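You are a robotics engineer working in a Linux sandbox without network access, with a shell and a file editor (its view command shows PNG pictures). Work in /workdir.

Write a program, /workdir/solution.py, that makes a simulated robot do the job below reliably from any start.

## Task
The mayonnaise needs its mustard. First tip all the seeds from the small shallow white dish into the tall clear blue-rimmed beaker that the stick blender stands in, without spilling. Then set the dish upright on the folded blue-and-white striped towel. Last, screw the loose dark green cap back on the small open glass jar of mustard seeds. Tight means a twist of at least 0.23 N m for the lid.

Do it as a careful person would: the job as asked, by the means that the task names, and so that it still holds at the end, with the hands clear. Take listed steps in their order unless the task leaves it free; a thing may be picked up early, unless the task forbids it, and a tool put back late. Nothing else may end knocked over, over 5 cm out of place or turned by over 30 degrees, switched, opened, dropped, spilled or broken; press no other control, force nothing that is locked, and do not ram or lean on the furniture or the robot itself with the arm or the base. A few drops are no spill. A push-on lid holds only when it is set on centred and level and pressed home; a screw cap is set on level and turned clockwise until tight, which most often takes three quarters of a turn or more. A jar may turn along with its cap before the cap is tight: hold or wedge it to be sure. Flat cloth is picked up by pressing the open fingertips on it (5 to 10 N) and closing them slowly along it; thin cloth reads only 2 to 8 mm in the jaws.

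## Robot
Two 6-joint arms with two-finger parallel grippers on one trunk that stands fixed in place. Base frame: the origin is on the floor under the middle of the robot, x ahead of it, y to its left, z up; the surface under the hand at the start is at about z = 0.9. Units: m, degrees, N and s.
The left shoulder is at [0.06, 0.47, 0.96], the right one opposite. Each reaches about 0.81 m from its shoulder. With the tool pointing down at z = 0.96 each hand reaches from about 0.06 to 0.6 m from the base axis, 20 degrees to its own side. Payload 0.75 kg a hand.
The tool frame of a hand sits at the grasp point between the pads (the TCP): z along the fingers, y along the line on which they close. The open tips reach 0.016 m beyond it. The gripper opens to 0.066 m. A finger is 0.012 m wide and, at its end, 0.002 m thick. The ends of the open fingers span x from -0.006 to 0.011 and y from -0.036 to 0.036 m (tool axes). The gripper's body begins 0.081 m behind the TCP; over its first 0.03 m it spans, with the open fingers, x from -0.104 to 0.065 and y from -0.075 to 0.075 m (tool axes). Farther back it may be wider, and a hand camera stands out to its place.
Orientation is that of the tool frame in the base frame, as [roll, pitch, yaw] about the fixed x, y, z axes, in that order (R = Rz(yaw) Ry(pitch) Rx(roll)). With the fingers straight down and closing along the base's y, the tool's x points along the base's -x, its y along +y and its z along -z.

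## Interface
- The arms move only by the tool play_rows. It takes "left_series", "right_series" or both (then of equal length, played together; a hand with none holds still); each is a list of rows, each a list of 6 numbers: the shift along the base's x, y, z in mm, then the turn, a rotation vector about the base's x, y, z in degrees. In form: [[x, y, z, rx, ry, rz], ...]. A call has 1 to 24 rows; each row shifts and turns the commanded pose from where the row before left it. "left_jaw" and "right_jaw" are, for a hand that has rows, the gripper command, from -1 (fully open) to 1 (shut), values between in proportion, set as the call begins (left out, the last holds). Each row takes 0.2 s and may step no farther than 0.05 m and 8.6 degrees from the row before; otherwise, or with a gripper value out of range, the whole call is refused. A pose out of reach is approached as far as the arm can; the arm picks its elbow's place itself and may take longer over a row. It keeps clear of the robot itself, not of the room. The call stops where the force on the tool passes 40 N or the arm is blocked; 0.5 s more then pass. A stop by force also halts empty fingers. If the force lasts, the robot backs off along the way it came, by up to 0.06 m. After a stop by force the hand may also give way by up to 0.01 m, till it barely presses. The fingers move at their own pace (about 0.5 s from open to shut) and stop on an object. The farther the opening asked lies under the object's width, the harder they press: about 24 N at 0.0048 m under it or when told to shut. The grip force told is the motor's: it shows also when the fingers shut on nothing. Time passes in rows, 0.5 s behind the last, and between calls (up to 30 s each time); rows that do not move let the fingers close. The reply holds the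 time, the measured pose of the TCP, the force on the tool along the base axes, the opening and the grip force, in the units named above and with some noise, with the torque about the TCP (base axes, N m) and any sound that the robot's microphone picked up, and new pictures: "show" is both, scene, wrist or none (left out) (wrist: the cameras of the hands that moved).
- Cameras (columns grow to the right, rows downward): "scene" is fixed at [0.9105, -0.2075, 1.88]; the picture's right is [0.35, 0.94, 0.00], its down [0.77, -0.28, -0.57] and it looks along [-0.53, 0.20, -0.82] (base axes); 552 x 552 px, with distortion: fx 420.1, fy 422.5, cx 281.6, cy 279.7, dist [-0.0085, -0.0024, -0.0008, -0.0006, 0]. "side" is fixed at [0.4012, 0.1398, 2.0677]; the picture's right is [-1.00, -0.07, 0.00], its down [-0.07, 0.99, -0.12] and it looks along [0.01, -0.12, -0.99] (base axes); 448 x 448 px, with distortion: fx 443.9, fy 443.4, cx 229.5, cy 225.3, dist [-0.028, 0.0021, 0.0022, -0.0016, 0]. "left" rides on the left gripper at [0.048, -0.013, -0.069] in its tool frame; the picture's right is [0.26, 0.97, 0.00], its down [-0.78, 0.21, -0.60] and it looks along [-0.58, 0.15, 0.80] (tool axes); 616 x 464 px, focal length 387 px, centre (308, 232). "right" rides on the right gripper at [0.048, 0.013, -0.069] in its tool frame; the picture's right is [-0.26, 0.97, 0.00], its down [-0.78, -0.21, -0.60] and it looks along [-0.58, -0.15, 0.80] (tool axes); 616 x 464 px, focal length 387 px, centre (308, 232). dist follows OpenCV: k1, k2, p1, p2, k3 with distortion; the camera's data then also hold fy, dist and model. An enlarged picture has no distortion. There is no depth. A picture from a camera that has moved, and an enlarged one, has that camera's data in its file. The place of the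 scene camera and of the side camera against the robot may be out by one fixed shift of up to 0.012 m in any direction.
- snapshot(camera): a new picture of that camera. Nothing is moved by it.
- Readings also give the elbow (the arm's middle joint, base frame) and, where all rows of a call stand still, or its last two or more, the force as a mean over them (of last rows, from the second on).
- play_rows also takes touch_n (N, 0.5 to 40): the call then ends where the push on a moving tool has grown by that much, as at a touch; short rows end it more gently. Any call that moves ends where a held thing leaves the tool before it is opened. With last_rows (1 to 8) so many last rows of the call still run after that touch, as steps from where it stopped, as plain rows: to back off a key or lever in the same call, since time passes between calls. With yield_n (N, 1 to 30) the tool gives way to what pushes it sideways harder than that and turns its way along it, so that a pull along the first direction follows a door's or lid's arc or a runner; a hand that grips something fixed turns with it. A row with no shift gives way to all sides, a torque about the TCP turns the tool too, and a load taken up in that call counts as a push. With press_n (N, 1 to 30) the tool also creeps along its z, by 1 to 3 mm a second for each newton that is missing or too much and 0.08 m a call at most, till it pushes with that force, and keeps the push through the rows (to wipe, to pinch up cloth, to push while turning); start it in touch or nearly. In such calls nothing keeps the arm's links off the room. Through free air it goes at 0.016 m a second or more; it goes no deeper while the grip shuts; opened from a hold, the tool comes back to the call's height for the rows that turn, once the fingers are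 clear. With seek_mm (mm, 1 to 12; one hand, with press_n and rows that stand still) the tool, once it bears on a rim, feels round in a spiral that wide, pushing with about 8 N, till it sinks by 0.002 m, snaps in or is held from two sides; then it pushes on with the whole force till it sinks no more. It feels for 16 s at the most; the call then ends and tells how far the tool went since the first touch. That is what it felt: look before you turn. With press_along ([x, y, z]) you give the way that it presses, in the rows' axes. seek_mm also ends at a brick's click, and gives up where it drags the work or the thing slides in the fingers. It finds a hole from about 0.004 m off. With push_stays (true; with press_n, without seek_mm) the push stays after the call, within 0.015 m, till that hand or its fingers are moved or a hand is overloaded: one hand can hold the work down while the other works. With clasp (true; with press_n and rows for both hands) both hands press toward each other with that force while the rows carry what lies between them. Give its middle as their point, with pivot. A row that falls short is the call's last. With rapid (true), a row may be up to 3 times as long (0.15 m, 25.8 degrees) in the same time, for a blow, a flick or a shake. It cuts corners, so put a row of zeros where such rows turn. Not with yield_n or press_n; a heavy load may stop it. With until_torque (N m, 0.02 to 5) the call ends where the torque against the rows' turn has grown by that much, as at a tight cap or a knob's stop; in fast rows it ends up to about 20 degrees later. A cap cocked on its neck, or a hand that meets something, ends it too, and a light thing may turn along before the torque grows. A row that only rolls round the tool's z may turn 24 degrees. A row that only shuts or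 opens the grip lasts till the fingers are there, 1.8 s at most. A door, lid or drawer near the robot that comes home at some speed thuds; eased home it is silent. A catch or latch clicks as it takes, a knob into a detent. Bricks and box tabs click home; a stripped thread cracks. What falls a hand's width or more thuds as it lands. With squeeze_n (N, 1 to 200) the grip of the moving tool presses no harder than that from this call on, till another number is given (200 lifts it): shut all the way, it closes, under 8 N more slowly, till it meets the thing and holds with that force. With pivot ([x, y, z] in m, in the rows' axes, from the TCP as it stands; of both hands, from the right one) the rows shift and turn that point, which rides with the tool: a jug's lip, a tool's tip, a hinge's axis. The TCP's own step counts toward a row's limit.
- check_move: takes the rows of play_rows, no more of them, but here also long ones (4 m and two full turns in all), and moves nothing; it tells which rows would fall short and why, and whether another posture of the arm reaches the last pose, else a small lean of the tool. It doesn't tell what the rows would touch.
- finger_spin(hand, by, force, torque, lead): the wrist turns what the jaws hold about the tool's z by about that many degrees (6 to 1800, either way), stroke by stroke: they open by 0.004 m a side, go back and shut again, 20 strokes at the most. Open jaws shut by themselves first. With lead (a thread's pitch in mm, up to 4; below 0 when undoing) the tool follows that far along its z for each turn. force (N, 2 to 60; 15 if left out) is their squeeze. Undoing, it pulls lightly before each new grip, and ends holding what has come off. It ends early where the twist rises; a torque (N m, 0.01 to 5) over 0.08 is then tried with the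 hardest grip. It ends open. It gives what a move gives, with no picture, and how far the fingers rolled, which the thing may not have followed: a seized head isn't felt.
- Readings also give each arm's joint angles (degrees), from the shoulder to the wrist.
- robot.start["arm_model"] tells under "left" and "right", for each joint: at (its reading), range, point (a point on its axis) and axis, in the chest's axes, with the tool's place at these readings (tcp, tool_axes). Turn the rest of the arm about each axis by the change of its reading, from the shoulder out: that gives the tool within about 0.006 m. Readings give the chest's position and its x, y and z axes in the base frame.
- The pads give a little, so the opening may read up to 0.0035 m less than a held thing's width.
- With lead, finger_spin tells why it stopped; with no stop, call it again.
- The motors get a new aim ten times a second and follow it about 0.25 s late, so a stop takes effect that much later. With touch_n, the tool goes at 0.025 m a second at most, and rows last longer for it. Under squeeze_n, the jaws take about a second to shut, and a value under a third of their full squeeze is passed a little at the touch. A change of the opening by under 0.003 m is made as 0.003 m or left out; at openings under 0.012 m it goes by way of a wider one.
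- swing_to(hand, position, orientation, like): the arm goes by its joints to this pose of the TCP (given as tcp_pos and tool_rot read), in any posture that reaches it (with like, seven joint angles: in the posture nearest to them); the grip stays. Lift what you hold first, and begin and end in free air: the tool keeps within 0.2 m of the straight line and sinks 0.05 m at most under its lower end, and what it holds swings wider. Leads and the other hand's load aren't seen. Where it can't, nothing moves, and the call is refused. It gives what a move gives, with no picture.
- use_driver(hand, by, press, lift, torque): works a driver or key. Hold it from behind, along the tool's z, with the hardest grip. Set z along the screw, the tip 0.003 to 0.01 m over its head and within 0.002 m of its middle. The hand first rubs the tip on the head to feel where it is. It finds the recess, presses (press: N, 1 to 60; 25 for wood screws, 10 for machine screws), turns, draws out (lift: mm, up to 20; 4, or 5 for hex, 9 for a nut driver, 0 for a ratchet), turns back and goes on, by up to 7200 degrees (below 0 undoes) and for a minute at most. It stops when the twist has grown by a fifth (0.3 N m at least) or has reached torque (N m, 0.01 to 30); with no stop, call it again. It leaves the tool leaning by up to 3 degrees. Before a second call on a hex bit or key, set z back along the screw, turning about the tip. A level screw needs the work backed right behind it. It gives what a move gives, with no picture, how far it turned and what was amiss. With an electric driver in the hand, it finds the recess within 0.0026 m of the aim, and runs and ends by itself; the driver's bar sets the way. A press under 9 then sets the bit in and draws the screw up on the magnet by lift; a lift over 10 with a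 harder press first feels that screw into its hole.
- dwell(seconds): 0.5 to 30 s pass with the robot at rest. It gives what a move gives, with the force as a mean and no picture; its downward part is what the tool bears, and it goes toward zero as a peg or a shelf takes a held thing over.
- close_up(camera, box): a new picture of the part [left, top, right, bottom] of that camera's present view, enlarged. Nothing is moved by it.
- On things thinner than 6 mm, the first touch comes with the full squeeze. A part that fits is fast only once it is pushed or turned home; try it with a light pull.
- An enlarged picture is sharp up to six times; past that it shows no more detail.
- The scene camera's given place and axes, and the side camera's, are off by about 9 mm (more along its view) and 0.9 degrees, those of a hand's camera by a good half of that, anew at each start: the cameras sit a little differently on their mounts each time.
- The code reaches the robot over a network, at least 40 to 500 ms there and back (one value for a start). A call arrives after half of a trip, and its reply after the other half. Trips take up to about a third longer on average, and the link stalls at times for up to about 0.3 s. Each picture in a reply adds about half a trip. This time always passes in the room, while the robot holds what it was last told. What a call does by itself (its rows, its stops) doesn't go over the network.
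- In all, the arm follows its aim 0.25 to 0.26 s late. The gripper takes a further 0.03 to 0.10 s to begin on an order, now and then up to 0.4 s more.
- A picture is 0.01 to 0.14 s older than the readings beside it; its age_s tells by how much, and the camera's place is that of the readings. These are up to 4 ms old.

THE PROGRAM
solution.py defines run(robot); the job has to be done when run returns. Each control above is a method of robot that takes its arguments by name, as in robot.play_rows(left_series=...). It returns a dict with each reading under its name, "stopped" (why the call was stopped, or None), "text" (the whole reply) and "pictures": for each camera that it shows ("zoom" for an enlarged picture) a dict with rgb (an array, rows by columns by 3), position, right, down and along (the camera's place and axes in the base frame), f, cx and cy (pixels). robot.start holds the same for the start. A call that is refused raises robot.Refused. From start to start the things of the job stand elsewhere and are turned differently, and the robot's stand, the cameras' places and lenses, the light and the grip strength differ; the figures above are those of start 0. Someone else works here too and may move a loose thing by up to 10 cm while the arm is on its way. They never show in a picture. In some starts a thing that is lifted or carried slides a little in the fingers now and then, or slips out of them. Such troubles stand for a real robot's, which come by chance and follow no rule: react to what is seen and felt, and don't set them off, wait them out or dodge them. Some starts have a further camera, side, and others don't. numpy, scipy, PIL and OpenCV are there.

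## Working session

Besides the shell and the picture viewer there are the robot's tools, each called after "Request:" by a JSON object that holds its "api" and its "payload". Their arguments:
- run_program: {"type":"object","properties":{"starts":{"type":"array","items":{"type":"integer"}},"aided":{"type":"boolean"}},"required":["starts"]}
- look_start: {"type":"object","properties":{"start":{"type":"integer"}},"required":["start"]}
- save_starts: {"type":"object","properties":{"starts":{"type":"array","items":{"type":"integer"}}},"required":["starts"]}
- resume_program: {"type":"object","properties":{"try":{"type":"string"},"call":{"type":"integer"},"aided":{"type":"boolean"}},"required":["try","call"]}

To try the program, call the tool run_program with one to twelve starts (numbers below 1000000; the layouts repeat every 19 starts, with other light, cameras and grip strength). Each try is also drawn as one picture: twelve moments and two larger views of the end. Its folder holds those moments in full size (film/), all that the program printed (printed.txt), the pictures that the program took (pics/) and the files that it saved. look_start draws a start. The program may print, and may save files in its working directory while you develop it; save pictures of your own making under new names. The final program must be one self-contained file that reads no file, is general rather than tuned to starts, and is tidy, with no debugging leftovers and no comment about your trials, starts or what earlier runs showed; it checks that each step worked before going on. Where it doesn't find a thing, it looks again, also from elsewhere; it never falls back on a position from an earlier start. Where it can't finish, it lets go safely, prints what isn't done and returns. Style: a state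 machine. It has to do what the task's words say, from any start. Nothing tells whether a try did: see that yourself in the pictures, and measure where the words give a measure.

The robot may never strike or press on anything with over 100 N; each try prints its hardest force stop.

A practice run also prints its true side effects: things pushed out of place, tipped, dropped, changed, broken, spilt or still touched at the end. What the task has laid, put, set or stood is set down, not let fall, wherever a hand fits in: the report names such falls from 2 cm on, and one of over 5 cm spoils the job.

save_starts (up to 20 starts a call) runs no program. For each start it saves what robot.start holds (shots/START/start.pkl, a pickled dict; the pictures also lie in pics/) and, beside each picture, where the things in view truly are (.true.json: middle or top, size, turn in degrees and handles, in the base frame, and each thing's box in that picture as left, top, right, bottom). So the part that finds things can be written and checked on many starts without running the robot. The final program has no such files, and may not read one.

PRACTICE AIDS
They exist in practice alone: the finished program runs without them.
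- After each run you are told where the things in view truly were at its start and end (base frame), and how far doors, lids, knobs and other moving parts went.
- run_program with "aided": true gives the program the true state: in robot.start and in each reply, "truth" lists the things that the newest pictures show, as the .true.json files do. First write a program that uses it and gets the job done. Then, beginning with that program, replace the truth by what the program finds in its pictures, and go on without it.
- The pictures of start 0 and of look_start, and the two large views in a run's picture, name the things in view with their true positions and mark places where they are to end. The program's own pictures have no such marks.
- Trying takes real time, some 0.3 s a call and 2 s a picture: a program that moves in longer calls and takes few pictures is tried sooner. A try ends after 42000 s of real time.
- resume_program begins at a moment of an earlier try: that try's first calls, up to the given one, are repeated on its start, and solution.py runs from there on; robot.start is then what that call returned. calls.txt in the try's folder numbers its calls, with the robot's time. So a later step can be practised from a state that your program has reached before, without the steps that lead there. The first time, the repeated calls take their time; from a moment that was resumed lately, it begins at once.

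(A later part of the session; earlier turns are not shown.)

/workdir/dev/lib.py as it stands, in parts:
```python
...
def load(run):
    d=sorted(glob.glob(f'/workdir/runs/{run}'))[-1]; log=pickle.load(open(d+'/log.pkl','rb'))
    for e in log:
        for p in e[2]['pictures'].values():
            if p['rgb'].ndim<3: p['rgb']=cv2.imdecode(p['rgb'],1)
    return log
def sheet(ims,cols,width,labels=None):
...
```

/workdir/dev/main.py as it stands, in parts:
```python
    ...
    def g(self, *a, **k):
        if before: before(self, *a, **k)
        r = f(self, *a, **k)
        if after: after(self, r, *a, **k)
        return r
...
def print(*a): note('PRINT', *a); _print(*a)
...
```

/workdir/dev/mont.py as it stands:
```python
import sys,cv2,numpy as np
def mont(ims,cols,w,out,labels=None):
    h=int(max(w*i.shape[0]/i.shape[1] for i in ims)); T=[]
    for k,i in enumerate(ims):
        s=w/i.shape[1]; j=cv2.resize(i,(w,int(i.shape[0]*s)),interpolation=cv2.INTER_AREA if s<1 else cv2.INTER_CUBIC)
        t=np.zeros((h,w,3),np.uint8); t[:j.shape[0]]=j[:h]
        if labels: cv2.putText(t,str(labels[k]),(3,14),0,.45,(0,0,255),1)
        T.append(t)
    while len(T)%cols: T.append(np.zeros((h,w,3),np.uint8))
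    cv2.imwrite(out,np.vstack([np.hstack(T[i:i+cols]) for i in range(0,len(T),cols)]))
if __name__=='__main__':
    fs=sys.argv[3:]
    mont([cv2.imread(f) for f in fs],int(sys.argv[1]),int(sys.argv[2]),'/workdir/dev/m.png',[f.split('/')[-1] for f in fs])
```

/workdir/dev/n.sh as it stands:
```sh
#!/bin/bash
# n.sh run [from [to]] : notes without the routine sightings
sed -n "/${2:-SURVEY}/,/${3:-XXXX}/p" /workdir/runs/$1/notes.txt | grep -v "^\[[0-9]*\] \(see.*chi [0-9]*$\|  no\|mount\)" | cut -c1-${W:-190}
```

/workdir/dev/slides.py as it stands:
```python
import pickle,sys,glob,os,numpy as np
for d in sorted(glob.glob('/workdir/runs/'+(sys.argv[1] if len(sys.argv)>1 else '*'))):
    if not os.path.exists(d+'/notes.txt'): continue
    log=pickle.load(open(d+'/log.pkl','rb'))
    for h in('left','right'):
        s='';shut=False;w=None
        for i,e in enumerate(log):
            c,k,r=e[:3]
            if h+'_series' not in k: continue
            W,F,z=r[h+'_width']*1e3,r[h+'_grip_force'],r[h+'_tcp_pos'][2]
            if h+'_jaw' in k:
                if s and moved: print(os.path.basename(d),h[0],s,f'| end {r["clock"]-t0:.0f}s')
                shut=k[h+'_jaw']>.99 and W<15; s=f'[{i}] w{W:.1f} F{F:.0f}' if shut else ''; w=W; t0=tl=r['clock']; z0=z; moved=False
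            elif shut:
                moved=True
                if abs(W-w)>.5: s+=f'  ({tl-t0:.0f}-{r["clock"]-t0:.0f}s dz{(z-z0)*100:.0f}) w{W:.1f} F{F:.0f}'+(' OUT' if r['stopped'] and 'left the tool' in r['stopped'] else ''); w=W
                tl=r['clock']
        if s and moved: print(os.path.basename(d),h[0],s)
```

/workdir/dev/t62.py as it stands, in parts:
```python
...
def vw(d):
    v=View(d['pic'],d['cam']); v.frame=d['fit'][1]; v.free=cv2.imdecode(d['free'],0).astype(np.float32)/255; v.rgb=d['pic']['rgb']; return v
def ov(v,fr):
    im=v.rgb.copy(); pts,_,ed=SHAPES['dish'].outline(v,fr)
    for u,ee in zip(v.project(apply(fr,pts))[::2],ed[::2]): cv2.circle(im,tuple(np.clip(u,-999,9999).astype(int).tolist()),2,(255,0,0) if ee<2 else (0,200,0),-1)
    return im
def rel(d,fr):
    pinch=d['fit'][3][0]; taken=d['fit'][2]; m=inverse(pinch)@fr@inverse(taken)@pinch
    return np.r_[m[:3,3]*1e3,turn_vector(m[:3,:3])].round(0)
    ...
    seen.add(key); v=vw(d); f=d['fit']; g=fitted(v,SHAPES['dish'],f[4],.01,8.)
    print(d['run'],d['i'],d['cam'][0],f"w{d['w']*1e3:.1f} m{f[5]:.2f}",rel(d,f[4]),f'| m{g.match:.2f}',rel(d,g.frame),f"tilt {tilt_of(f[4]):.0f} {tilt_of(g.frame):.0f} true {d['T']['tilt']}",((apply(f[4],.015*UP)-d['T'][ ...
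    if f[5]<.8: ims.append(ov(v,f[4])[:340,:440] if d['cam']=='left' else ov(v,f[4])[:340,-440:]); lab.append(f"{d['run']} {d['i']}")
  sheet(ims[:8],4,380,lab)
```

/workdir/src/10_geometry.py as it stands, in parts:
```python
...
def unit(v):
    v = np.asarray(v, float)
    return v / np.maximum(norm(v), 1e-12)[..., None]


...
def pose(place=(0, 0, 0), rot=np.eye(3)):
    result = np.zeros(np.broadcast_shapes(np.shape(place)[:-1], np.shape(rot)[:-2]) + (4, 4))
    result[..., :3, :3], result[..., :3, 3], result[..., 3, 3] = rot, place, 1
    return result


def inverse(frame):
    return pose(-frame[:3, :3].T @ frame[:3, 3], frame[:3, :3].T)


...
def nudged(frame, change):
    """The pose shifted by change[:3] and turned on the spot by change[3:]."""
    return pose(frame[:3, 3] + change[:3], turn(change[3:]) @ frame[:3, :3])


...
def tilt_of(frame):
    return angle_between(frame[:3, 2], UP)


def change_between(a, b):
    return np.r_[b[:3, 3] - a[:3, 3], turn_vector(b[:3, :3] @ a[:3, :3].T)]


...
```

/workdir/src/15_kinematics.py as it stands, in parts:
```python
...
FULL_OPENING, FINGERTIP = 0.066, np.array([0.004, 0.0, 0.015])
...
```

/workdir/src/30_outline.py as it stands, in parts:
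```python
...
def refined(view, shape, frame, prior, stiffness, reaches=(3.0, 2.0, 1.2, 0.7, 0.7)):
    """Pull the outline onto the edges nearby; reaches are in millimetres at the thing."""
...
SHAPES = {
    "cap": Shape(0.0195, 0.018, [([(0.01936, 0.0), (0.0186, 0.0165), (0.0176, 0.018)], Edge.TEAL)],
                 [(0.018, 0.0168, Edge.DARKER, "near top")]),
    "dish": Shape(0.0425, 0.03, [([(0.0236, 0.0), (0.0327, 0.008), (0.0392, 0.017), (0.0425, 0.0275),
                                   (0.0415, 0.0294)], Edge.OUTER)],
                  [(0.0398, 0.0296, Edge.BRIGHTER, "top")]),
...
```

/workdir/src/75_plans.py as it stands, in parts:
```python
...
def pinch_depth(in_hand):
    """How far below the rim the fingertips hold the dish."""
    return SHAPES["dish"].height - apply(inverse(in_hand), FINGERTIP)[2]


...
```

```bash
cd /workdir && cat > dev/t64.py <<'EOF'
import sys,time
exec(open('/workdir/dev/t62.py').read())
def fih(view, shape, taken, pinch, rocking, sy=0.002):
    axes, lever = pinch[:3, :3].T, taken[:3, 3] - pinch[:3, 3]
    slides = np.hstack([axes, 0 * axes]) * np.c_[[0.002, sy, 0.002]]
    swings = np.hstack([np.radians(np.cross(axes, lever)), axes]) * np.c_[[rocking, 4.0, rocking]]
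    sinking = np.r_[-0.005 * unit(taken[:3, 2] - axes[1] * (axes[1] @ taken[:3, 2])), 0, 0, 0]
    ways = np.vstack([slides, swings, sinking])
    stiffness = 4 * np.linalg.inv(ways.T @ ways)
    starts = [sunk * sinking + aside * slides[1] for sunk in range(4) for aside in (-1.5, 0, 1.5)]
    starts += [sinking + swung * swings[1] for swung in (-2.5, 2.5)]
    fits = [refined(view, shape, nudged(taken, start), taken, stiffness) for start in starts]
    def merit(fit):
        change = change_between(taken, fit.frame)
        return fit.match - 0.001 * change @ stiffness @ change
    return max(fits, key=merit)
ims=[];lab=[];seen=set()
for d in D:
    if not d['run'].startswith('018'): continue
    key=(d['run'],d['cam'],round(d['w']*1e3))
    if key in seen: continue
    seen.add(key); v=vw(d); f=d['fit']; t=time.time(); g=fih(v,SHAPES['dish'],f[2],*f[3]); t=time.time()-t
    tool=f[3][0]@inverse(pose(FINGERTIP))
    print(d['run'],d['i'],d['cam'][0],f"w{d['w']*1e3:.1f} m{f[5]:.2f}",rel(d,f[4]),f'| m{g.match:.2f}',rel(d,g.frame),f"tilt {tilt_of(f[4]):.0f} {tilt_of(g.frame):.0f} true {d['T']['tilt']} depth {pinch_depth(inverse(tool)@g.frame)*1e3:.1f} {t:.1f}s")
    if f[5]<.85: ims.append(ov(v,g.frame)[:340,:440] if d['cam']=='left' else ov(v,g.frame)[:340,-440:]); lab.append(f"{d['run']} {d['i']}")
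sheet(ims[:8],4,380,lab)
EOF
python dev/t64.py 2>&1 | tail -30; grep -n "PINCH\|RIM_GRIPS\|def pinch_depth" -A3 src/75_plans.py | head -70
```

```text
018_start11 48 l w8.2 m0.94 [-3.  0.  1.  1.  0. -2.] | m0.97 [-3. -1.  4. -0. -1. -1.] tilt 1 2 true 3 depth 10.3 0.3s
018_start11 88 r w8.2 m0.93 [-1. -0.  1. -1.  2.  1.] | m0.93 [-1. -1.  1. -1.  2.  1.] tilt 2 2 true 1 depth 16.2 0.3s
018_start14 43 l w7.8 m0.88 [-3. -2.  2.  1.  2. -1.] | m0.95 [-3. -2.  2.  1.  0. -1.] tilt 2 1 true 1 depth 12.9 0.3s
018_start14 81 r w8.2 m0.92 [-3.  0. -0. -3.  1.  2.] | m0.95 [-3.  0. -0. -3.  0.  2.] tilt 2 2 true 1 depth 14.9 0.3s
018_start15 46 l w9.1 m0.93 [-3. -1.  1.  2.  1. -1.] | m0.93 [-2. -1.  1.  2.  0. -2.] tilt 2 1 true 2 depth 13.8 0.3s
018_start16 44 l w8.9 m0.80 [-2. -0.  2. -2.  3. -2.] | m0.85 [-2. -1.  3. -3.  0. -1.] tilt 4 4 true 6 depth 12.0 0.3s
018_start16 317 l w8.4 m0.75 [-1. -2. -0.  1.  1.  0.] | m0.89 [-1. -3.  0.  2. -0.  0.] tilt 1 2 true 2 depth 14.8 0.3s
018_start16 331 l w2.4 m0.73 [-4. -0.  4.  0.  1. -2.] | m0.75 [-4. -0.  5. -1.  0. -2.] tilt 4 5 true 6 depth 8.9 0.3s
018_start17 42 l w8.5 m0.94 [-3. -1.  2.  1.  1. -0.] | m0.94 [-2. -1.  2.  0. -0. -1.] tilt 1 1 true 2 depth 12.9 0.3s
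018_start18 51 l w9.6 m0.90 [-3. -1.  1.  0.  1. -2.] | m0.89 [-2. -1.  1.  0.  1. -2.] tilt 2 2 true 4 depth 14.2 0.3s
018_start18 67 l w9.1 m0.77 [-3. -1.  3. -1.  2. -1.] | m0.75 [-2. -1.  3. -2.  2. -1.] tilt 2 3 true 6 depth 12.8 0.3s
018_start6 44 l w7.3 m0.33 [-5. -1.  7. -3.  2. -2.] | m0.87 [-2. -4.  0.  2.  1.  0.] tilt 3 3 true 3 depth 11.7 0.3s
018_start6 113 r w7.8 m0.91 [ 0.  0. -0. -0. -0. -0.] | m0.92 [ 0. -1. -2. -2.  0.  1.] tilt 0 1 true 3 depth 16.3 0.3s
018_start8 44 l w9.0 m0.87 [-3. -0.  3. -1.  3. -2.] | m0.90 [-3. -0.  3. -1.  2. -2.] tilt 4 3 true 5 depth 11.5 0.3s
018_start8 48 l w7.7 m0.85 [-3. -1.  3. -0.  1. -1.] | m0.84 [-3. -1.  3. -0.  1. -1.] tilt 2 2 true 1 depth 12.1 0.3s
018_start8 61 l w6.6 m0.83 [-2. -1.  2.  1.  4. -0.] | m0.88 [-2. -1.  2.  1.  3. -0.] tilt 2 2 true 3 depth 13.3 0.3s
6:WALL_SLOPE, PINCH_DEPTH, PINCH_OPENING = 74.0, 0.0165, 0.024
7-# The cap's lower edge above the jar's foot.
8-CAP_HOVER, CAP_OVER_RIM, CAP_ON_RIM, CAP_SET_ON, CAP_TIGHT = 0.114, 0.1035, 0.1, 0.089, 0.086
9-STROKE, THREAD_PITCH = 120.0, 0.003
--
39:    return pose([-0.0408, side * lean / 8000, 0.03] + PINCH_DEPTH * down - rot @ FINGERTIP, rot)
40-
41-
42:RIM_GRIPS = [(rim_grip(side, lean), dislike) for side, lean, dislike in
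43-             ((1, 35, 0.0), (-1, 35, 0.5), (1, 15, 1.0), (-1, 15, 1.5), (-1, 44, 1.5))]
44-
45-
46:def pinch_depth(in_hand):
47-    """How far below the rim the fingertips hold the dish."""
48-    return SHAPES["dish"].height - apply(inverse(in_hand), FINGERTIP)[2]
49-
```

View /workdir/dev/m.png

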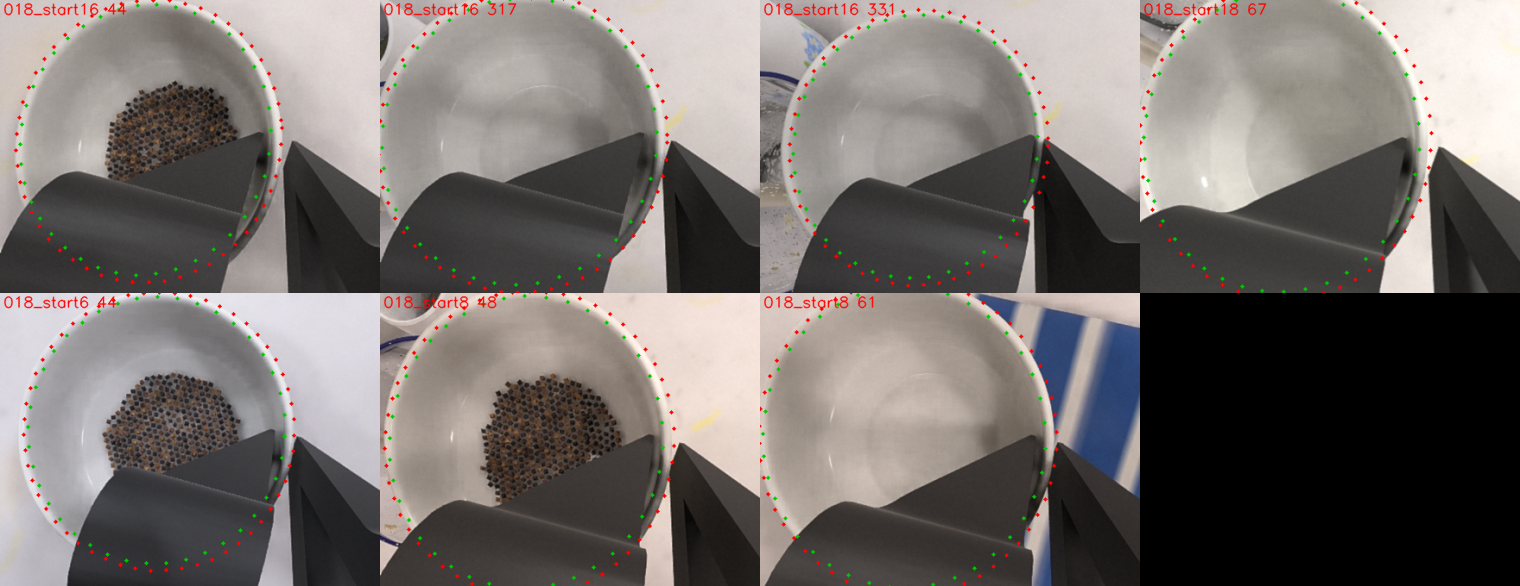

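```bash
cd /workdir && dev/n.sh 018_start16 PINCH_DISH | cut -c1-200 | head -40; python dev/grip.py 018_start16 left 36 52; cat dev/grip.py; ls runs/018_start16 runs/018_start16/film | head -30
```

```text
[28] ===== PINCH_DISH t 29.100
[44] held dish m0.80 s0.64 w8.9 F22 depth 12.7 [0.503 0.069 0.927] tilt 4 | [0.499, 0.072, 0.93] yaw -88 tilt 6
[44] ===== CARRY_DISH t 59.800
[47] PRINT CARRY_DISH: the dish isn't in the left hand
[47] ===== RECOVER t 66.500
[49] SOUND heard: thud
[51] ===== PINCH_DISH t 73.500
[105] PRINT PINCH_DISH: the dish is nowhere to be seen
[105] ===== RECOVER t 126.300
[109] ===== PINCH_DISH t 133.400
[162] PRINT PINCH_DISH: the dish is nowhere to be seen
[162] ===== RECOVER t 184.600
[166] ===== PINCH_DISH t 191.800
[219] PRINT PINCH_DISH: the dish is nowhere to be seen
[219] ===== RECOVER t 243.700
[223] ===== PINCH_DISH t 250.800
[276] PRINT PINCH_DISH: the dish is nowhere to be seen
[276] ===== RECOVER t 302.700
[280] ===== PINCH_DISH t 309.700
[304] held dish m0.80 s0.59 w8.6 F22 depth 14.5 [0.521 0.175 0.941] tilt 2 | [0.518, 0.176, 0.941] yaw -48 tilt 1
[304] ===== CARRY_DISH t 349.800
[308] held dish m0.62 s0.59 w8.6 F22 depth 14.7 [0.559 0.197 1.101] tilt 1 | [0.556, 0.199, 1.102] yaw -18 tilt 2
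[311] ===== POUR t 356.600
[317] held dish m0.75 s0.55 w8.4 F22 depth 14.8 [0.559 0.192 1.097] tilt 1 | [0.556, 0.195, 1.098] yaw -18 tilt 2
[318] seeds left 1.405
[318] ===== CARRY_DISH t 379.900
[322] held dish m0.77 s0.56 w8.4 F22 depth 14.8 [0.56  0.197 1.096] tilt 1 | [0.557, 0.2, 1.097] yaw -18 tilt 2
[325] ===== POUR t 383.800
[331] held dish m0.73 s0.60 w2.4 F23 depth 9.6 [0.557 0.194 1.085] tilt 4 | [0.555, 0.196, 1.083] yaw -11 tilt 6
[332] seeds left 0.799
[332] ===== SET_DISH t 406.400
[336] NOT held dish m0.34 s0.60 w1.9 F22 depth 9.6 [ 0.335 -0.105  0.971] tilt 0 | [0.333, -0.108, 0.958] yaw -53 tilt 5
[342] STOPPED play_rows stopped in row 5 (left hand): the held thing left the tool; the commanded pose is now the measured one
[342] PRINT SET_DISH: the left arm didn't get there: stopped in row 5 (left hand): the held thing left the tool; the commanded pose is now the measured one
[342] ===== RECOVER t 422.900
[347] ===== PINCH_DISH t 432.300
[376] held dish m0.90 s0.60 w7.8 F22 depth 15.1 [ 0.339 -0.116  0.959] tilt 0 | [0.337, -0.117, 0.959] yaw -58 tilt 1
[376] ===== SET_DISH t 488.100
[379] held dish m0.93 s0.60 w7.8 F22 depth 15.1 [ 0.337 -0.105  0.971] tilt 0 | [0.335, -0.105, 0.971] yaw -57 tilt 1
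[387] ===== CHECK_DISH t 503.900
36 t45.3 7 {} w 0.024 F 0.0 z 0.9198 
37 t47.0 5 {} w 0.024 F 0.2 z 0.9188 
38 t48.8 5 {} w 0.024 F 0.1 z 0.9217 
39 t50.8 5 {} w 0.024 F 0.1 z 0.9202 
40 t53.3 6 {'squeeze_n': 2, 'left_jaw': 1.0} w 0.0108 F 3.2 z 0.9204 
41 t55.7 6 {'squeeze_n': 200, 'left_jaw': 0.61} w 0.0127 F 0.1 z 0.9206 
42 t57.6 6 {'left_jaw': 1.0} w 0.0097 F 22.3 z 0.9209 
43 t59.8 7 {} w 0.0089 F 22.1 z 0.9394 
47 t66.5 21 {} w 0.0159 F 22.0 z 1.1114 
48 t68.0 4 {} w 0.0159 F 21.6 z 1.1115 
49 t70.0 6 {'squeeze_n': 200, 'left_jaw': -0.09} w 0.0359 F 0.0 z 1.1118 
52 t75.5 6 {'left_jaw': -1.0} w 0.0659 F 0.1 z 1.1125 
import pickle,sys,numpy as np
log=pickle.load(open('/workdir/runs/'+sys.argv[1]+'/log.pkl','rb')); h=sys.argv[2]
for i in range(int(sys.argv[3]),int(sys.argv[4])+1):
    c,k,r,_=log[i]
    if h+'_series' in k or k.get('hand')==h: print(i,f"t{r['clock']}",len(k.get(h+'_series',[])),{a:round(b,2) for a,b in k.items() if a in(h+'_jaw','squeeze_n')},'w',r[h+'_width'],'F',r[h+'_grip_force'],'z',r[h+'_tcp_pos'][2],r['stopped'] or '')
runs/018_start16:
calls.txt
check.pkl
film
film.png
log.pkl
notes.txt
pics
printed.txt
solution.py

runs/018_start16/film:
00_0s.png
01_58s.png
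02_106s.png
03_171s.png
04_264s.png
05_315s.png
06_406s.png
07_489s.png
08_582s.png
09_681s.png
10_802s.png
11_831s.png
```

```bash
cd /workdir && cat > dev/truthat.py <<'EOF'
import pickle,sys,numpy as np
log=pickle.load(open('/workdir/runs/'+sys.argv[1]+'/log.pkl','rb')); n=sys.argv[2]
for i in range(int(sys.argv[3]),int(sys.argv[4])+1):
    c,k,r,_=log[i]; t=r.get('truth')
    if t: t=t if isinstance(t,list) else (t.get('things') or [x for v in t.values() for x in (v['things'] if isinstance(v, dict) else v)])
    T=[x for x in t or [] if n in x['name']]
    print(i,c,r.get('clock'),r.get('left_tcp_pos'),r.get('left_tool_rot'),r.get('left_width'),[(x['centre'],x['yaw'],x.get('tilt')) for x in T[:1]])
EOF
python dev/truthat.py 018_start16 dish 42 53; python dev/slides.py '018*' 2>&1 | cut -c1-260 | tail -30
```

```text
42 play_rows 57.6 [0.4675, 0.0949, 0.9209] [-162.3, -32.7, -131.6] 0.0097 [([0.5, 0.07, 0.915], -90.0, 0)]
43 play_rows 59.8 [0.4661, 0.0968, 0.9394] [-163.8, -32.7, -130.4] 0.0089 [([0.499, 0.072, 0.93], -88.0, 6)]
44 snapshot None None None None [([0.499, 0.072, 0.93], -88.0, 6)]
45 snapshot None None None None [([0.5, 0.072, 0.93], -88.0, 6)]
46 close_up None None None None [([0.5, 0.072, 0.931], -88.0, 6)]
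47 play_rows 66.5 [0.5154, 0.1931, 1.1114] [-159.3, -28.8, -86.9] 0.0159 [([0.539, 0.184, 1.073], -62.0, 53)]
48 play_rows 68.0 [0.5152, 0.1933, 1.1115] [-159.3, -28.8, -86.9] 0.0159 [([0.539, 0.184, 1.073], -62.0, 52)]
49 play_rows 70.0 [0.5153, 0.1942, 1.1118] [-159.2, -28.7, -86.6] 0.0359 [([0.515, 0.177, 0.915], -51.0, 0)]
50 play_rows 71.6 [0.5152, 0.1941, 1.1119] [-159.2, -28.7, -86.6] 0.0359 [([0.515, 0.177, 0.915], -51.0, 0)]
51 play_rows 73.5 [0.515, 0.1941, 1.1122] [-159.2, -28.7, -86.6] 0.0359 [([0.515, 0.177, 0.915], -51.0, 0)]
52 play_rows 75.5 [0.5147, 0.1934, 1.1125] [-159.2, -28.7, -86.7] 0.0659 [([0.515, 0.177, 0.915], -51.0, 0)]
53 play_rows 78.5 [0.5024, 0.1884, 1.0079] [-150.1, 1.2, -118.9] 0.0659 [([0.515, 0.177, 0.915], -51.0, 0)]
018_start11 l [46] w8.4 F33 | end 47s
018_start11 r [86] w8.4 F33 | end 14s
018_start14 l [41] w7.8 F23 | end 43s
018_start14 r [79] w8.2 F23 | end 15s
018_start15 l [44] w9.4 F28 | end 43s
018_start16 l [42] w9.7 F22  (0-2s dz2) w8.9 F22  (2-9s dz19) w15.9 F22 | end 12s
018_start16 l [302] w8.6 F22  (36-42s dz22) w2.7 F22  (59-64s dz6) w1.9 F22  (73-75s dz2) w0.0 F16 OUT | end 79s
018_start16 l [374] w7.8 F22 | end 16s
018_start17 l [40] w8.5 F33 | end 46s
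018_start18 l [49] w9.9 F33  (12-19s dz23) w9.1 F33 | end 51s
018_start6 l [42] w7.3 F33 | end 90s
018_start6 r [111] w7.8 F33 | end 15s
018_start8 l [42] w9.4 F23  (2-10s dz19) w7.7 F24  (33-39s dz6) w6.6 F23  (45-47s dz2) w2.9 F23 | end 49s
```

```bash
cd /workdir && cat src/75_plans.py src/60_room.py; cat dev/resume.py
```

```text
# --------------------------------------------------------------------------------------
# Plans: choices of posture, weighed by strain, nearness to things and the way there
# --------------------------------------------------------------------------------------

ALL_ROUND = np.arange(-180.0, 180.0, 10.0)
WALL_SLOPE, PINCH_DEPTH, PINCH_OPENING = 74.0, 0.0165, 0.024
# The cap's lower edge above the jar's foot.
CAP_HOVER, CAP_OVER_RIM, CAP_ON_RIM, CAP_SET_ON, CAP_TIGHT = 0.114, 0.1035, 0.1, 0.089, 0.086
STROKE, THREAD_PITCH = 120.0, 0.003
FULL_TILT = 116.0


def ranked(cost, count):
    """The indices of the lowest finite costs."""
    order = np.argsort(cost, axis=None)[:count]
    return [np.unravel_index(i, cost.shape) for i in order if np.isfinite(cost.flat[i])]


def detour(q, start):
    return np.nan_to_num(np.abs(q - start)).sum(-1) / 400


def lookout(room, mount, point, start, distance=0.2):
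    """A posture that shows the point from above, between the fingers; None if there is none."""
    sight = unit(FINGERTIP + 0.005 * UP - mount[:3, 3])
    swing, dip, roll = np.meshgrid([-25.0, 0, 25], np.arange(30.0, 95, 10), np.arange(-150.0, 151, 30))
    rot = pointing(azimuth_of(point - SHOULDER[room.hand]) + swing, dip, roll)
    q = postures(room.hand, pose(point - rot @ (mount[:3, 3] + distance * sight), rot))[0]
    cost = room.cost(q, 0.02) + detour(q, start) + np.abs(np.degrees(np.arcsin(-rot[..., 2, :] @ sight)) - 58) / 20
    return next((q[i] for i in ranked(cost, 1)), None)


def rim_grip(side, lean):
    """The tool's pose in the dish's frame for a pinch on the rim, with the hand's camera on the upper side."""
    down = about(1, WALL_SLOPE) @ X
    y = side * np.cross(down, Y)
    z = np.cos(np.radians(lean)) * down + side * np.sin(np.radians(lean)) * Y
    rot = np.column_stack([np.cross(y, z), y, z])
    return pose([-0.0408, side * lean / 8000, 0.03] + PINCH_DEPTH * down - rot @ FINGERTIP, rot)


RIM_GRIPS = [(rim_grip(side, lean), dislike) for side, lean, dislike in
             ((1, 35, 0.0), (-1, 35, 0.5), (1, 15, 1.0), (-1, 15, 1.5), (-1, 44, 1.5))]


def pinch_depth(in_hand):
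    """How far below the rim the fingertips hold the dish."""
    return SHAPES["dish"].height - apply(inverse(in_hand), FINGERTIP)[2]


def pouring(world, lip, azimuth, tilt, rise):
    """Poses of the dish, tilted toward the azimuth, with that point of its rim over the beaker's free side."""
    rot = about(2, azimuth) @ about(1, tilt) @ about(2, -lip)
    belly = np.array([(-0.018, 0, -0.03), (-0.009, 0, -0.022), (-0.002, 0, -0.013), (0.001, 0, -0.002)])
    hang = -(about(1, tilt)[..., 2, :] @ belly.T).min(-1)
    aim = world.place("beaker") - 0.017 * heading(world.blender_azimuth) - 0.008 * heading(azimuth)
    # While no seed can leave yet, the dish stays back, where the arm reaches more easily.
    back = 0.05 * ramp(tilt, 52, 20)[..., None] * unit((SHOULDER["left"] - world.place("beaker")) * [1, 1, 0])
    aim = aim + back + (SHAPES["beaker"].height + rise + hang)[..., None] * UP
    return pose(aim - (rot @ (0.0415 * heading(lip) + 0.03 * UP)[..., None])[..., 0], rot)


def ways_to_pour(world, room, in_hand):
    """Joint paths from level to tipped out, each with its cost, best first. The dish may veer as it tilts."""
    def rated(lip, azimuth, rise, share):
        q = postures(room.hand, pouring(world, lip, azimuth, FULL_TILT * share, rise) @ inverse(in_hand))[0]
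        return q, room.cost(q) + 50 * rise + ramp(np.abs(lip), 70, 110)

    lips, rises, shares = np.arange(-110.0, 111, 10), np.array([0.018, 0.03]), np.linspace(0, 1, 9)
    _, table = rated(*np.meshgrid(lips, ALL_ROUND, rises, shares, indexing="ij"))
    veers = np.array(list(itertools.product(range(-6, 7, 2), repeat=2)))
    cost = np.array([np.max([np.roll(table[..., k], np.round(veer * (0.75 - share)).astype(int), (0, 1))
                             for k, share in enumerate(shares)], axis=0) + 0.04 * norm(veer) for veer in veers])
    ways, shares = [], np.linspace(0, 1, 30)
    for veer, lip, azimuth, rise in ranked(cost, 30):
        angles = np.c_[[lips[lip], ALL_ROUND[azimuth]]] + 10 * np.outer(veers[veer], shares - 0.75)
        q, costs = rated(*angles, rises[rise], shares)
        if np.isfinite(costs).all() and np.abs(np.diff(q, axis=0)).max() < 12:
            ways.append((costs.max() + 0.04 * norm(veers[veer]), q))
    return sorted(ways, key=lambda way: way[0])[:8]


def level_carry(room, in_hand, start, goal):
    """A joint path between two postures on which the held thing stays upright; None if there is none."""
    first, last = tool_pose(room.hand, np.array([start, goal])) @ in_hand
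    first = upright(first, first[:3, 3])
    height = max(first[2, 3], last[2, 3]) + 0.01
    for inward, early in itertools.product((0.0, 0.04, 0.1), (0.0, 0.5)):
        over = nudged(first, np.r_[inward * unit(SHOULDER[room.hand] - first[:3, 3]),
                                   early * change_between(first, last)[3:]])
        over[2, 3] = height
        frames = straight(first, over, 0.012, 4.0) + straight(over, last, 0.012, 4.0)
        path = joint_path(room.hand, start, frames @ inverse(in_hand))
        if path is not None and np.abs(path[-1] - goal).max() < 1:
            gaps = room.clearance(path)
            if gaps.min() > min(gaps[0] - 0.001, 0.01):
                return path
    return None


def ways_to_pinch(room, place, grip, start):
    """Postures that pinch the dish standing there with this grip, each with its cost, best first."""
    heights = np.array([0.0, 0.02, 0.05])[:, None] * UP
    q = postures(room.hand, pose(place + heights, about(2, ALL_ROUND)[:, None]) @ grip)[0]
    q[np.abs(np.diff(q, axis=1)).max((1, 2)) > 40] = np.nan
    cost = room.cost(q).max(-1) + 0.3 * detour(q[:, 0], start)
    return [(cost[i], q[i][0]) for i in ranked(cost, 10)]


def way_to_set_down(room, places, in_hand, start):
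    """The posture a little over the first of these places that the held thing can be stood on, and the place."""
    heights = np.array([0.012, 0.04])[:, None] * UP
    for place in places:
        q = postures(room.hand, pose(place + heights, about(2, ALL_ROUND)[:, None]) @ inverse(in_hand))[0]
        q[np.abs(q[:, 1] - q[:, 0]).max(1) > 40] = np.nan
        for i in ranked(room.cost(q).max(-1) + detour(q[:, 1], start), 1):
            return q[i][1], place
    return None, None


def jar_grip(place, azimuth):
    """The tool's pose for holding the jar from the side, low enough to leave its neck to the other hand."""
    rot = pointing(azimuth, 10.0)
    return pose(place + 0.059 * UP - 0.004 * rot[..., 2], rot)


def before_jar(place, azimuth):
    return jar_grip(place - 0.065 * heading(azimuth) + 0.012 * UP, azimuth)


def ways_to_hold_jar(room, place, work_place):
    """The best sides from which to take and move the jar: the cost, the azimuth and the postures on the way."""
    azimuths = azimuth_of(place - SHOULDER[room.hand]) + np.arange(-45.0, 46, 7.5)
    tools = [before_jar(place, azimuths), jar_grip(place, azimuths), jar_grip(work_place, azimuths)]
    q = postures(room.hand, np.stack(tools, 1))
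    q[np.abs(np.diff(q, axis=2)).max((2, 3)) > 40] = np.nan
    cost = room.cost(q).max(-1) + np.nan_to_num(np.abs(q[..., 1, 3])) / 100
    return [(cost[i], azimuths[i[1]], q[i]) for i in ranked(cost, 3)]


def cap_grip(frame, azimuth, ahead=0.0):
    """The tool's pose for holding the cap from above, the fingertips short of its lower edge."""
    rot = pointing(azimuth, 90.0)
    return frame @ pose(0.02 * UP - ahead * rot[..., 0], rot)


def way_to_screw(room, jar):
    """The cost and the first azimuth of the stroke that has most room over the jar."""
    heights = np.array([CAP_TIGHT, CAP_HOVER])[:, None] * UP
    q = postures(room.hand, cap_grip(jar @ pose(heights), ALL_ROUND[:, None]))[0]
    cost = room.cost(q).max(-1)
    cost = np.max([np.roll(cost, k) for k in range(int(STROKE / 10) + 1)], axis=0)
    return next(((cost[i], ALL_ROUND[i]) for i in ranked(cost, 1)), (np.inf, None))


def way_to_reach_cap(room, frame, start, above):
    """The cost and the azimuth of the best grip on a cap in this pose, coming from so far above it."""
    heights = np.array([0.0, above])[:, None] * UP
    q = postures(room.hand, cap_grip(frame @ pose(heights), ALL_ROUND[:, None]))[0]
    cost = room.cost(q).max(-1) + detour(q[:, 0], start)
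    return next(((cost[i], ALL_ROUND[i]) for i in ranked(cost, 1)), (np.inf, None))


# --------------------------------------------------------------------------------------
# Clearance. Bodies are sets of balls, each a row of x, y, z and radius.
# --------------------------------------------------------------------------------------

# A finger in tool axes, with y counted outward from the jaw's face.
FINGER_BALLS = np.array([(4, 3, 11, 6), (3, 5, -3, 10), (1, 10, -23, 16), (0, 16, -46, 22), (0, 16, -66, 23)]) / 1000
PALM_BALLS = np.array([(x, y, -101, 22) for x in (-15, 15) for y in (-55, -20, 20, 55)]
                      + [(x, y, z, 15) for x, z in ((-96, -111), (-78, -119)) for y in (-10, 10)]
                      + [(-50, 0, -130, 24), (0, 0, -140, 35), (0, 0, -190, 38)]) / 1000
CAMERA_BALL = {"left": (0.052, -0.014, -0.075, 0.016), "right": (0.052, 0.014, -0.075, 0.016)}
CLUTTER_HEIGHT = 0.12

# A held thing, with its pose in the tool frame as last seen and as it was taken.
Load = collections.namedtuple("Load", "name frame taken", defaults=[None])


def balls(centres, radius):
    return np.concatenate([centres, np.broadcast_to(radius, centres.shape[:-1])[..., None]], -1)


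LOAD_BALLS = {"dish": np.vstack([balls(ring(0.035, 0.022, 16), 0.009), balls(ring(0.02, 0.009, 8), 0.01)]),
              "jar": balls(np.outer([0.022, 0.05, 0.082], UP), 0.023),
              "cap": balls(ring(0.01, 0.009, 6), 0.01)}


def hand_balls(hand, width, load=None):
    """The hand with what it holds, in tool axes."""
    finger = FINGER_BALLS + [0, width / 2, 0, 0]
    parts = [finger, finger * [1, -1, 1, 1], PALM_BALLS, CAMERA_BALL[hand]]
    if load is not None:
        parts.append(balls(apply(load.frame, LOAD_BALLS[load.name][:, :3]), LOAD_BALLS[load.name][:, 3]))
    return np.vstack(parts)


def arm_balls(hand, q, body):
    """The hand's body and the forearm, for each posture."""
    tool, elbow = tool_pose(hand, q), elbow_place(hand, q)[..., None, :]
    centres = body[:, :3] @ tool[..., :3, :3].swapaxes(-1, -2) + tool[..., None, :3, 3]
    wrist = tool[..., None, :3, 3] - WRIST_TO_TCP * tool[..., None, :3, 2]
    forearm = elbow + np.linspace(0, 0.85, 7)[:, None] * (wrist - elbow)
    return np.concatenate([balls(centres, body[:, 3]), balls(forearm, 0.04)], -2)


class Room:
    """What one arm has to keep clear of. Behind the things of the job the counter counts as crowded."""

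    def __init__(self, world, hand, body, other_arm, ignore=()):
        self.hand, self.body, self.floor, self.back = hand, body, world.counter_z, world.free_depth
        standing = {name: (*world.place(name)[:2], *FOOTPRINT[name]) for name in world.frames}
        self.posts = np.array([post for name, post in standing.items() if name not in ignore]).reshape(-1, 4)
        self.balls = other_arm
        if "beaker" in standing:
            self.balls = np.vstack([other_arm, balls(*blender_spheres(world.place("beaker"), world.blender_azimuth))])

    def clearance(self, q):
        """The smallest gap round the arm in each posture. The counter's height is known best."""
        mine = arm_balls(self.hand, q, self.body)
        height = mine[..., 2] - self.floor
        gaps = np.minimum(height + 0.008, self._gap(self.back - mine[..., 0], height - CLUTTER_HEIGHT))
        for x, y, radius, top in self.posts:
            gaps = np.minimum(gaps, self._gap(np.hypot(mine[..., 0] - x, mine[..., 1] - y) - radius, height - top))
        for ball in self.balls:
            gaps = np.minimum(gaps, norm(mine[..., :3] - ball[:3]) - ball[3])
        return (gaps - mine[..., 3]).min(-1)

    def cost(self, q, least=0.006):
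        """Strain and nearness for each posture; infinite where it is out of reach or too near."""
        cost = strain(q)
        reached = np.isfinite(cost)
        gap = self.clearance(q[reached])
        cost[reached] += np.where(gap > least, 4 * np.exp((least - gap) / 0.008), np.inf)
        return cost

    def route(self, start, goal):
        """A way through free air by the joints, raised as far as needed; None if there is none."""
        ends = self.clearance(np.array([start, goal]))
        best, best_gap = None, -0.012
        for rise, fall in sorted(itertools.product((0, 7, 14, 24, 36), repeat=2), key=sum):
            over = [start - rise * LOWER, goal - fall * LOWER]
            path = np.vstack([joint_line(a, b) for a, b in zip([start] + over, over + [goal]) if np.any(a != b)]
                             or [goal])
            tips = tool_pose(self.hand, path)[:, :3, 3]
            along = np.r_[0, np.cumsum(norm(np.diff(tips, axis=0)))]
            wanted = np.minimum(np.minimum(ends[0] + 0.15 * along, ends[1] + 0.15 * (along[-1] - along)), 0.035)
            gap = (self.clearance(path) - wanted).min()
            if gap > -0.003:
                return path
            if gap > best_gap:
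                best, best_gap = path, gap
        return best

    @staticmethod
    def _gap(beside, above):
        return np.hypot(np.maximum(beside, 0), np.maximum(above, 0)) + np.minimum(np.maximum(beside, above), 0)


import sys,pickle,glob,base64,zlib
d=sorted(glob.glob('/workdir/runs/'+sys.argv[1]))[-1]; C=pickle.load(open(d+'/check.pkl','rb'))
ks=[k for k,b in C.items() if pickle.loads(b)['state']==sys.argv[2]]; k=ks[int(sys.argv[3]) if len(sys.argv)>3 else 0]
open('/workdir/solution.py','a').write(f"\nimport base64,zlib\nBLOB=zlib.decompress(base64.b64decode({base64.b64encode(zlib.compress(C[k]))!r}))\n"); print(d.split('/')[-1],'call',k,'of',ks)
```

```bash
cd /workdir && sed -n 44,50p runs/018_start16/calls.txt | cut -c1-150; cat > solution.py <<'EOF'
import pickle
def run(robot):
    out={'start':{k:v for k,v in robot.start.items() if k!='pictures'}}
    out['left']=robot.snapshot(camera='left')['pictures']['left']
    out['zoom']=robot.close_up(camera='scene',box=[300,180,460,340])['pictures']['zoom']
    pickle.dump(out,open('askew.pkl','wb')); print(robot.start['left_width'])
EOF
```

```text
44 60.0 s snapshot
45 60.5 s snapshot
46 61.0 s close_up
47 66.5 s play_rows
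48 68.0 s play_rows
49 70.0 s play_rows
50 71.6 s play_rows
```

Request:
{"api": "resume_program", "payload": {"try": "018_start16", "call": 47, "aided": true}}

```text
start 16: the program ran to its end; ended at 67 s after 2 calls; force stops 0; side effects: seed dish tipped; seed dish is still touched; picture: runs/019_start16/film.png
truly, at the start (base frame, m): dish of mustard seeds middle [0.5, 0.07, 0.915], turned -90.0 degrees; blending beaker middle [0.643, 0.228, 0.977], turned -90.0 degrees; folded tea towel middle [0.333, -0.101, 0.908], turned 21.0 degrees; mustard seed jar middle [0.318, 0.101, 0.95], turned 132.0 degrees; lid middle [0.42, 0.2, 0.909], turned -90.0 degrees; double base unit drawer middle [0.478, -0.337, 0.778], slid to 0.0 (shut 0.0, open 0.475); top drawer middle [0.479, 0.315, 0.78], slid to 0.0 (shut 0.0, open 0.475)
truly, at the end (base frame, m): dish of mustard seeds middle [0.539, 0.184, 1.073], turned -62.0 degrees; blending beaker middle [0.643, 0.228, 0.977], turned -90.0 degrees; folded tea towel middle [0.333, -0.101, 0.908], turned 21.0 degrees; mustard seed jar middle [0.318, 0.101, 0.95], turned 132.0 degrees; blender shaft middle [0.67, 0.237, 1.0], turned -70.0 degrees; blender turbo key middle [0.695, 0.246, 1.203], slid to -0.0 (shut 0.0, open 0.002); stick blender middle [0.719, 0.254, 1.171], turned -70.0 degrees; blender on key middle [0.701, 0.248, 1.227], slid to -0.0 (shut 0.0, open 0.002); lid middle [0.42, 0.2, 0.909], turned -90.0 degrees; speed dial middle [0.732, 0.259, 1.269], turned to 0.0 degrees (shut 0.0, open 160.0); flowered cup middle [0.778, 0.141, 0.943], turned -70.0 degrees; top drawer middle [0.479, 0.315, 0.78], slid to 0.0 (shut 0.0, open 0.475); blender cord middle [0.809, 0.331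, 0.957]; milk jug middle [0.652, -0.143, 0.95], turned -70.0 degrees; double base unit drawer middle [0.478, -0.337, 0.778], slid to 0.0 (shut 0.0, open 0.475)
truly, parts that move: double base unit drawer slides from 0 (shut) to 475 (open) mm: 0 at the start, 0 to 0 on the way, 0 at the end; top drawer slides from 0 (shut) to 475 (open) mm: 0 at the start, 0 to 0 on the way, 0 at the end; blender turbo key slides from 0 (shut) to 2 (open) mm: -0 at the start, -0 to -0 on the way, -0 at the end; blender on key slides from 0 (shut) to 2 (open) mm: -0 at the start, -0 to -0 on the way, -0 at the end; speed dial turns from 0 (shut) to 160 (open) degrees: 0 at the start, 0 to 0 on the way, 0 at the end; socket switch turns from -9 (shut) to 9 (open) degrees: 9 at the start, 9 to 9 on the way, 9 at the end; second drawer slides from 0 (shut) to 475 (open) mm: 0 at the start, 0 to 0 on the way, 0 at the end
0.0159
```

```bash
cd /workdir && cat > dev/t65.py <<'EOF'
exec(open('/workdir/dev/lib.py').read())
d=pickle.load(open('/workdir/runs/019_start16/askew.pkl','rb'))
sheet([d['left']['rgb'],d['zoom']['rgb']],2,600,['left','zoom'])
EOF
python dev/t65.py 2>&1 | tail -3
```

```text
(no output)
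```

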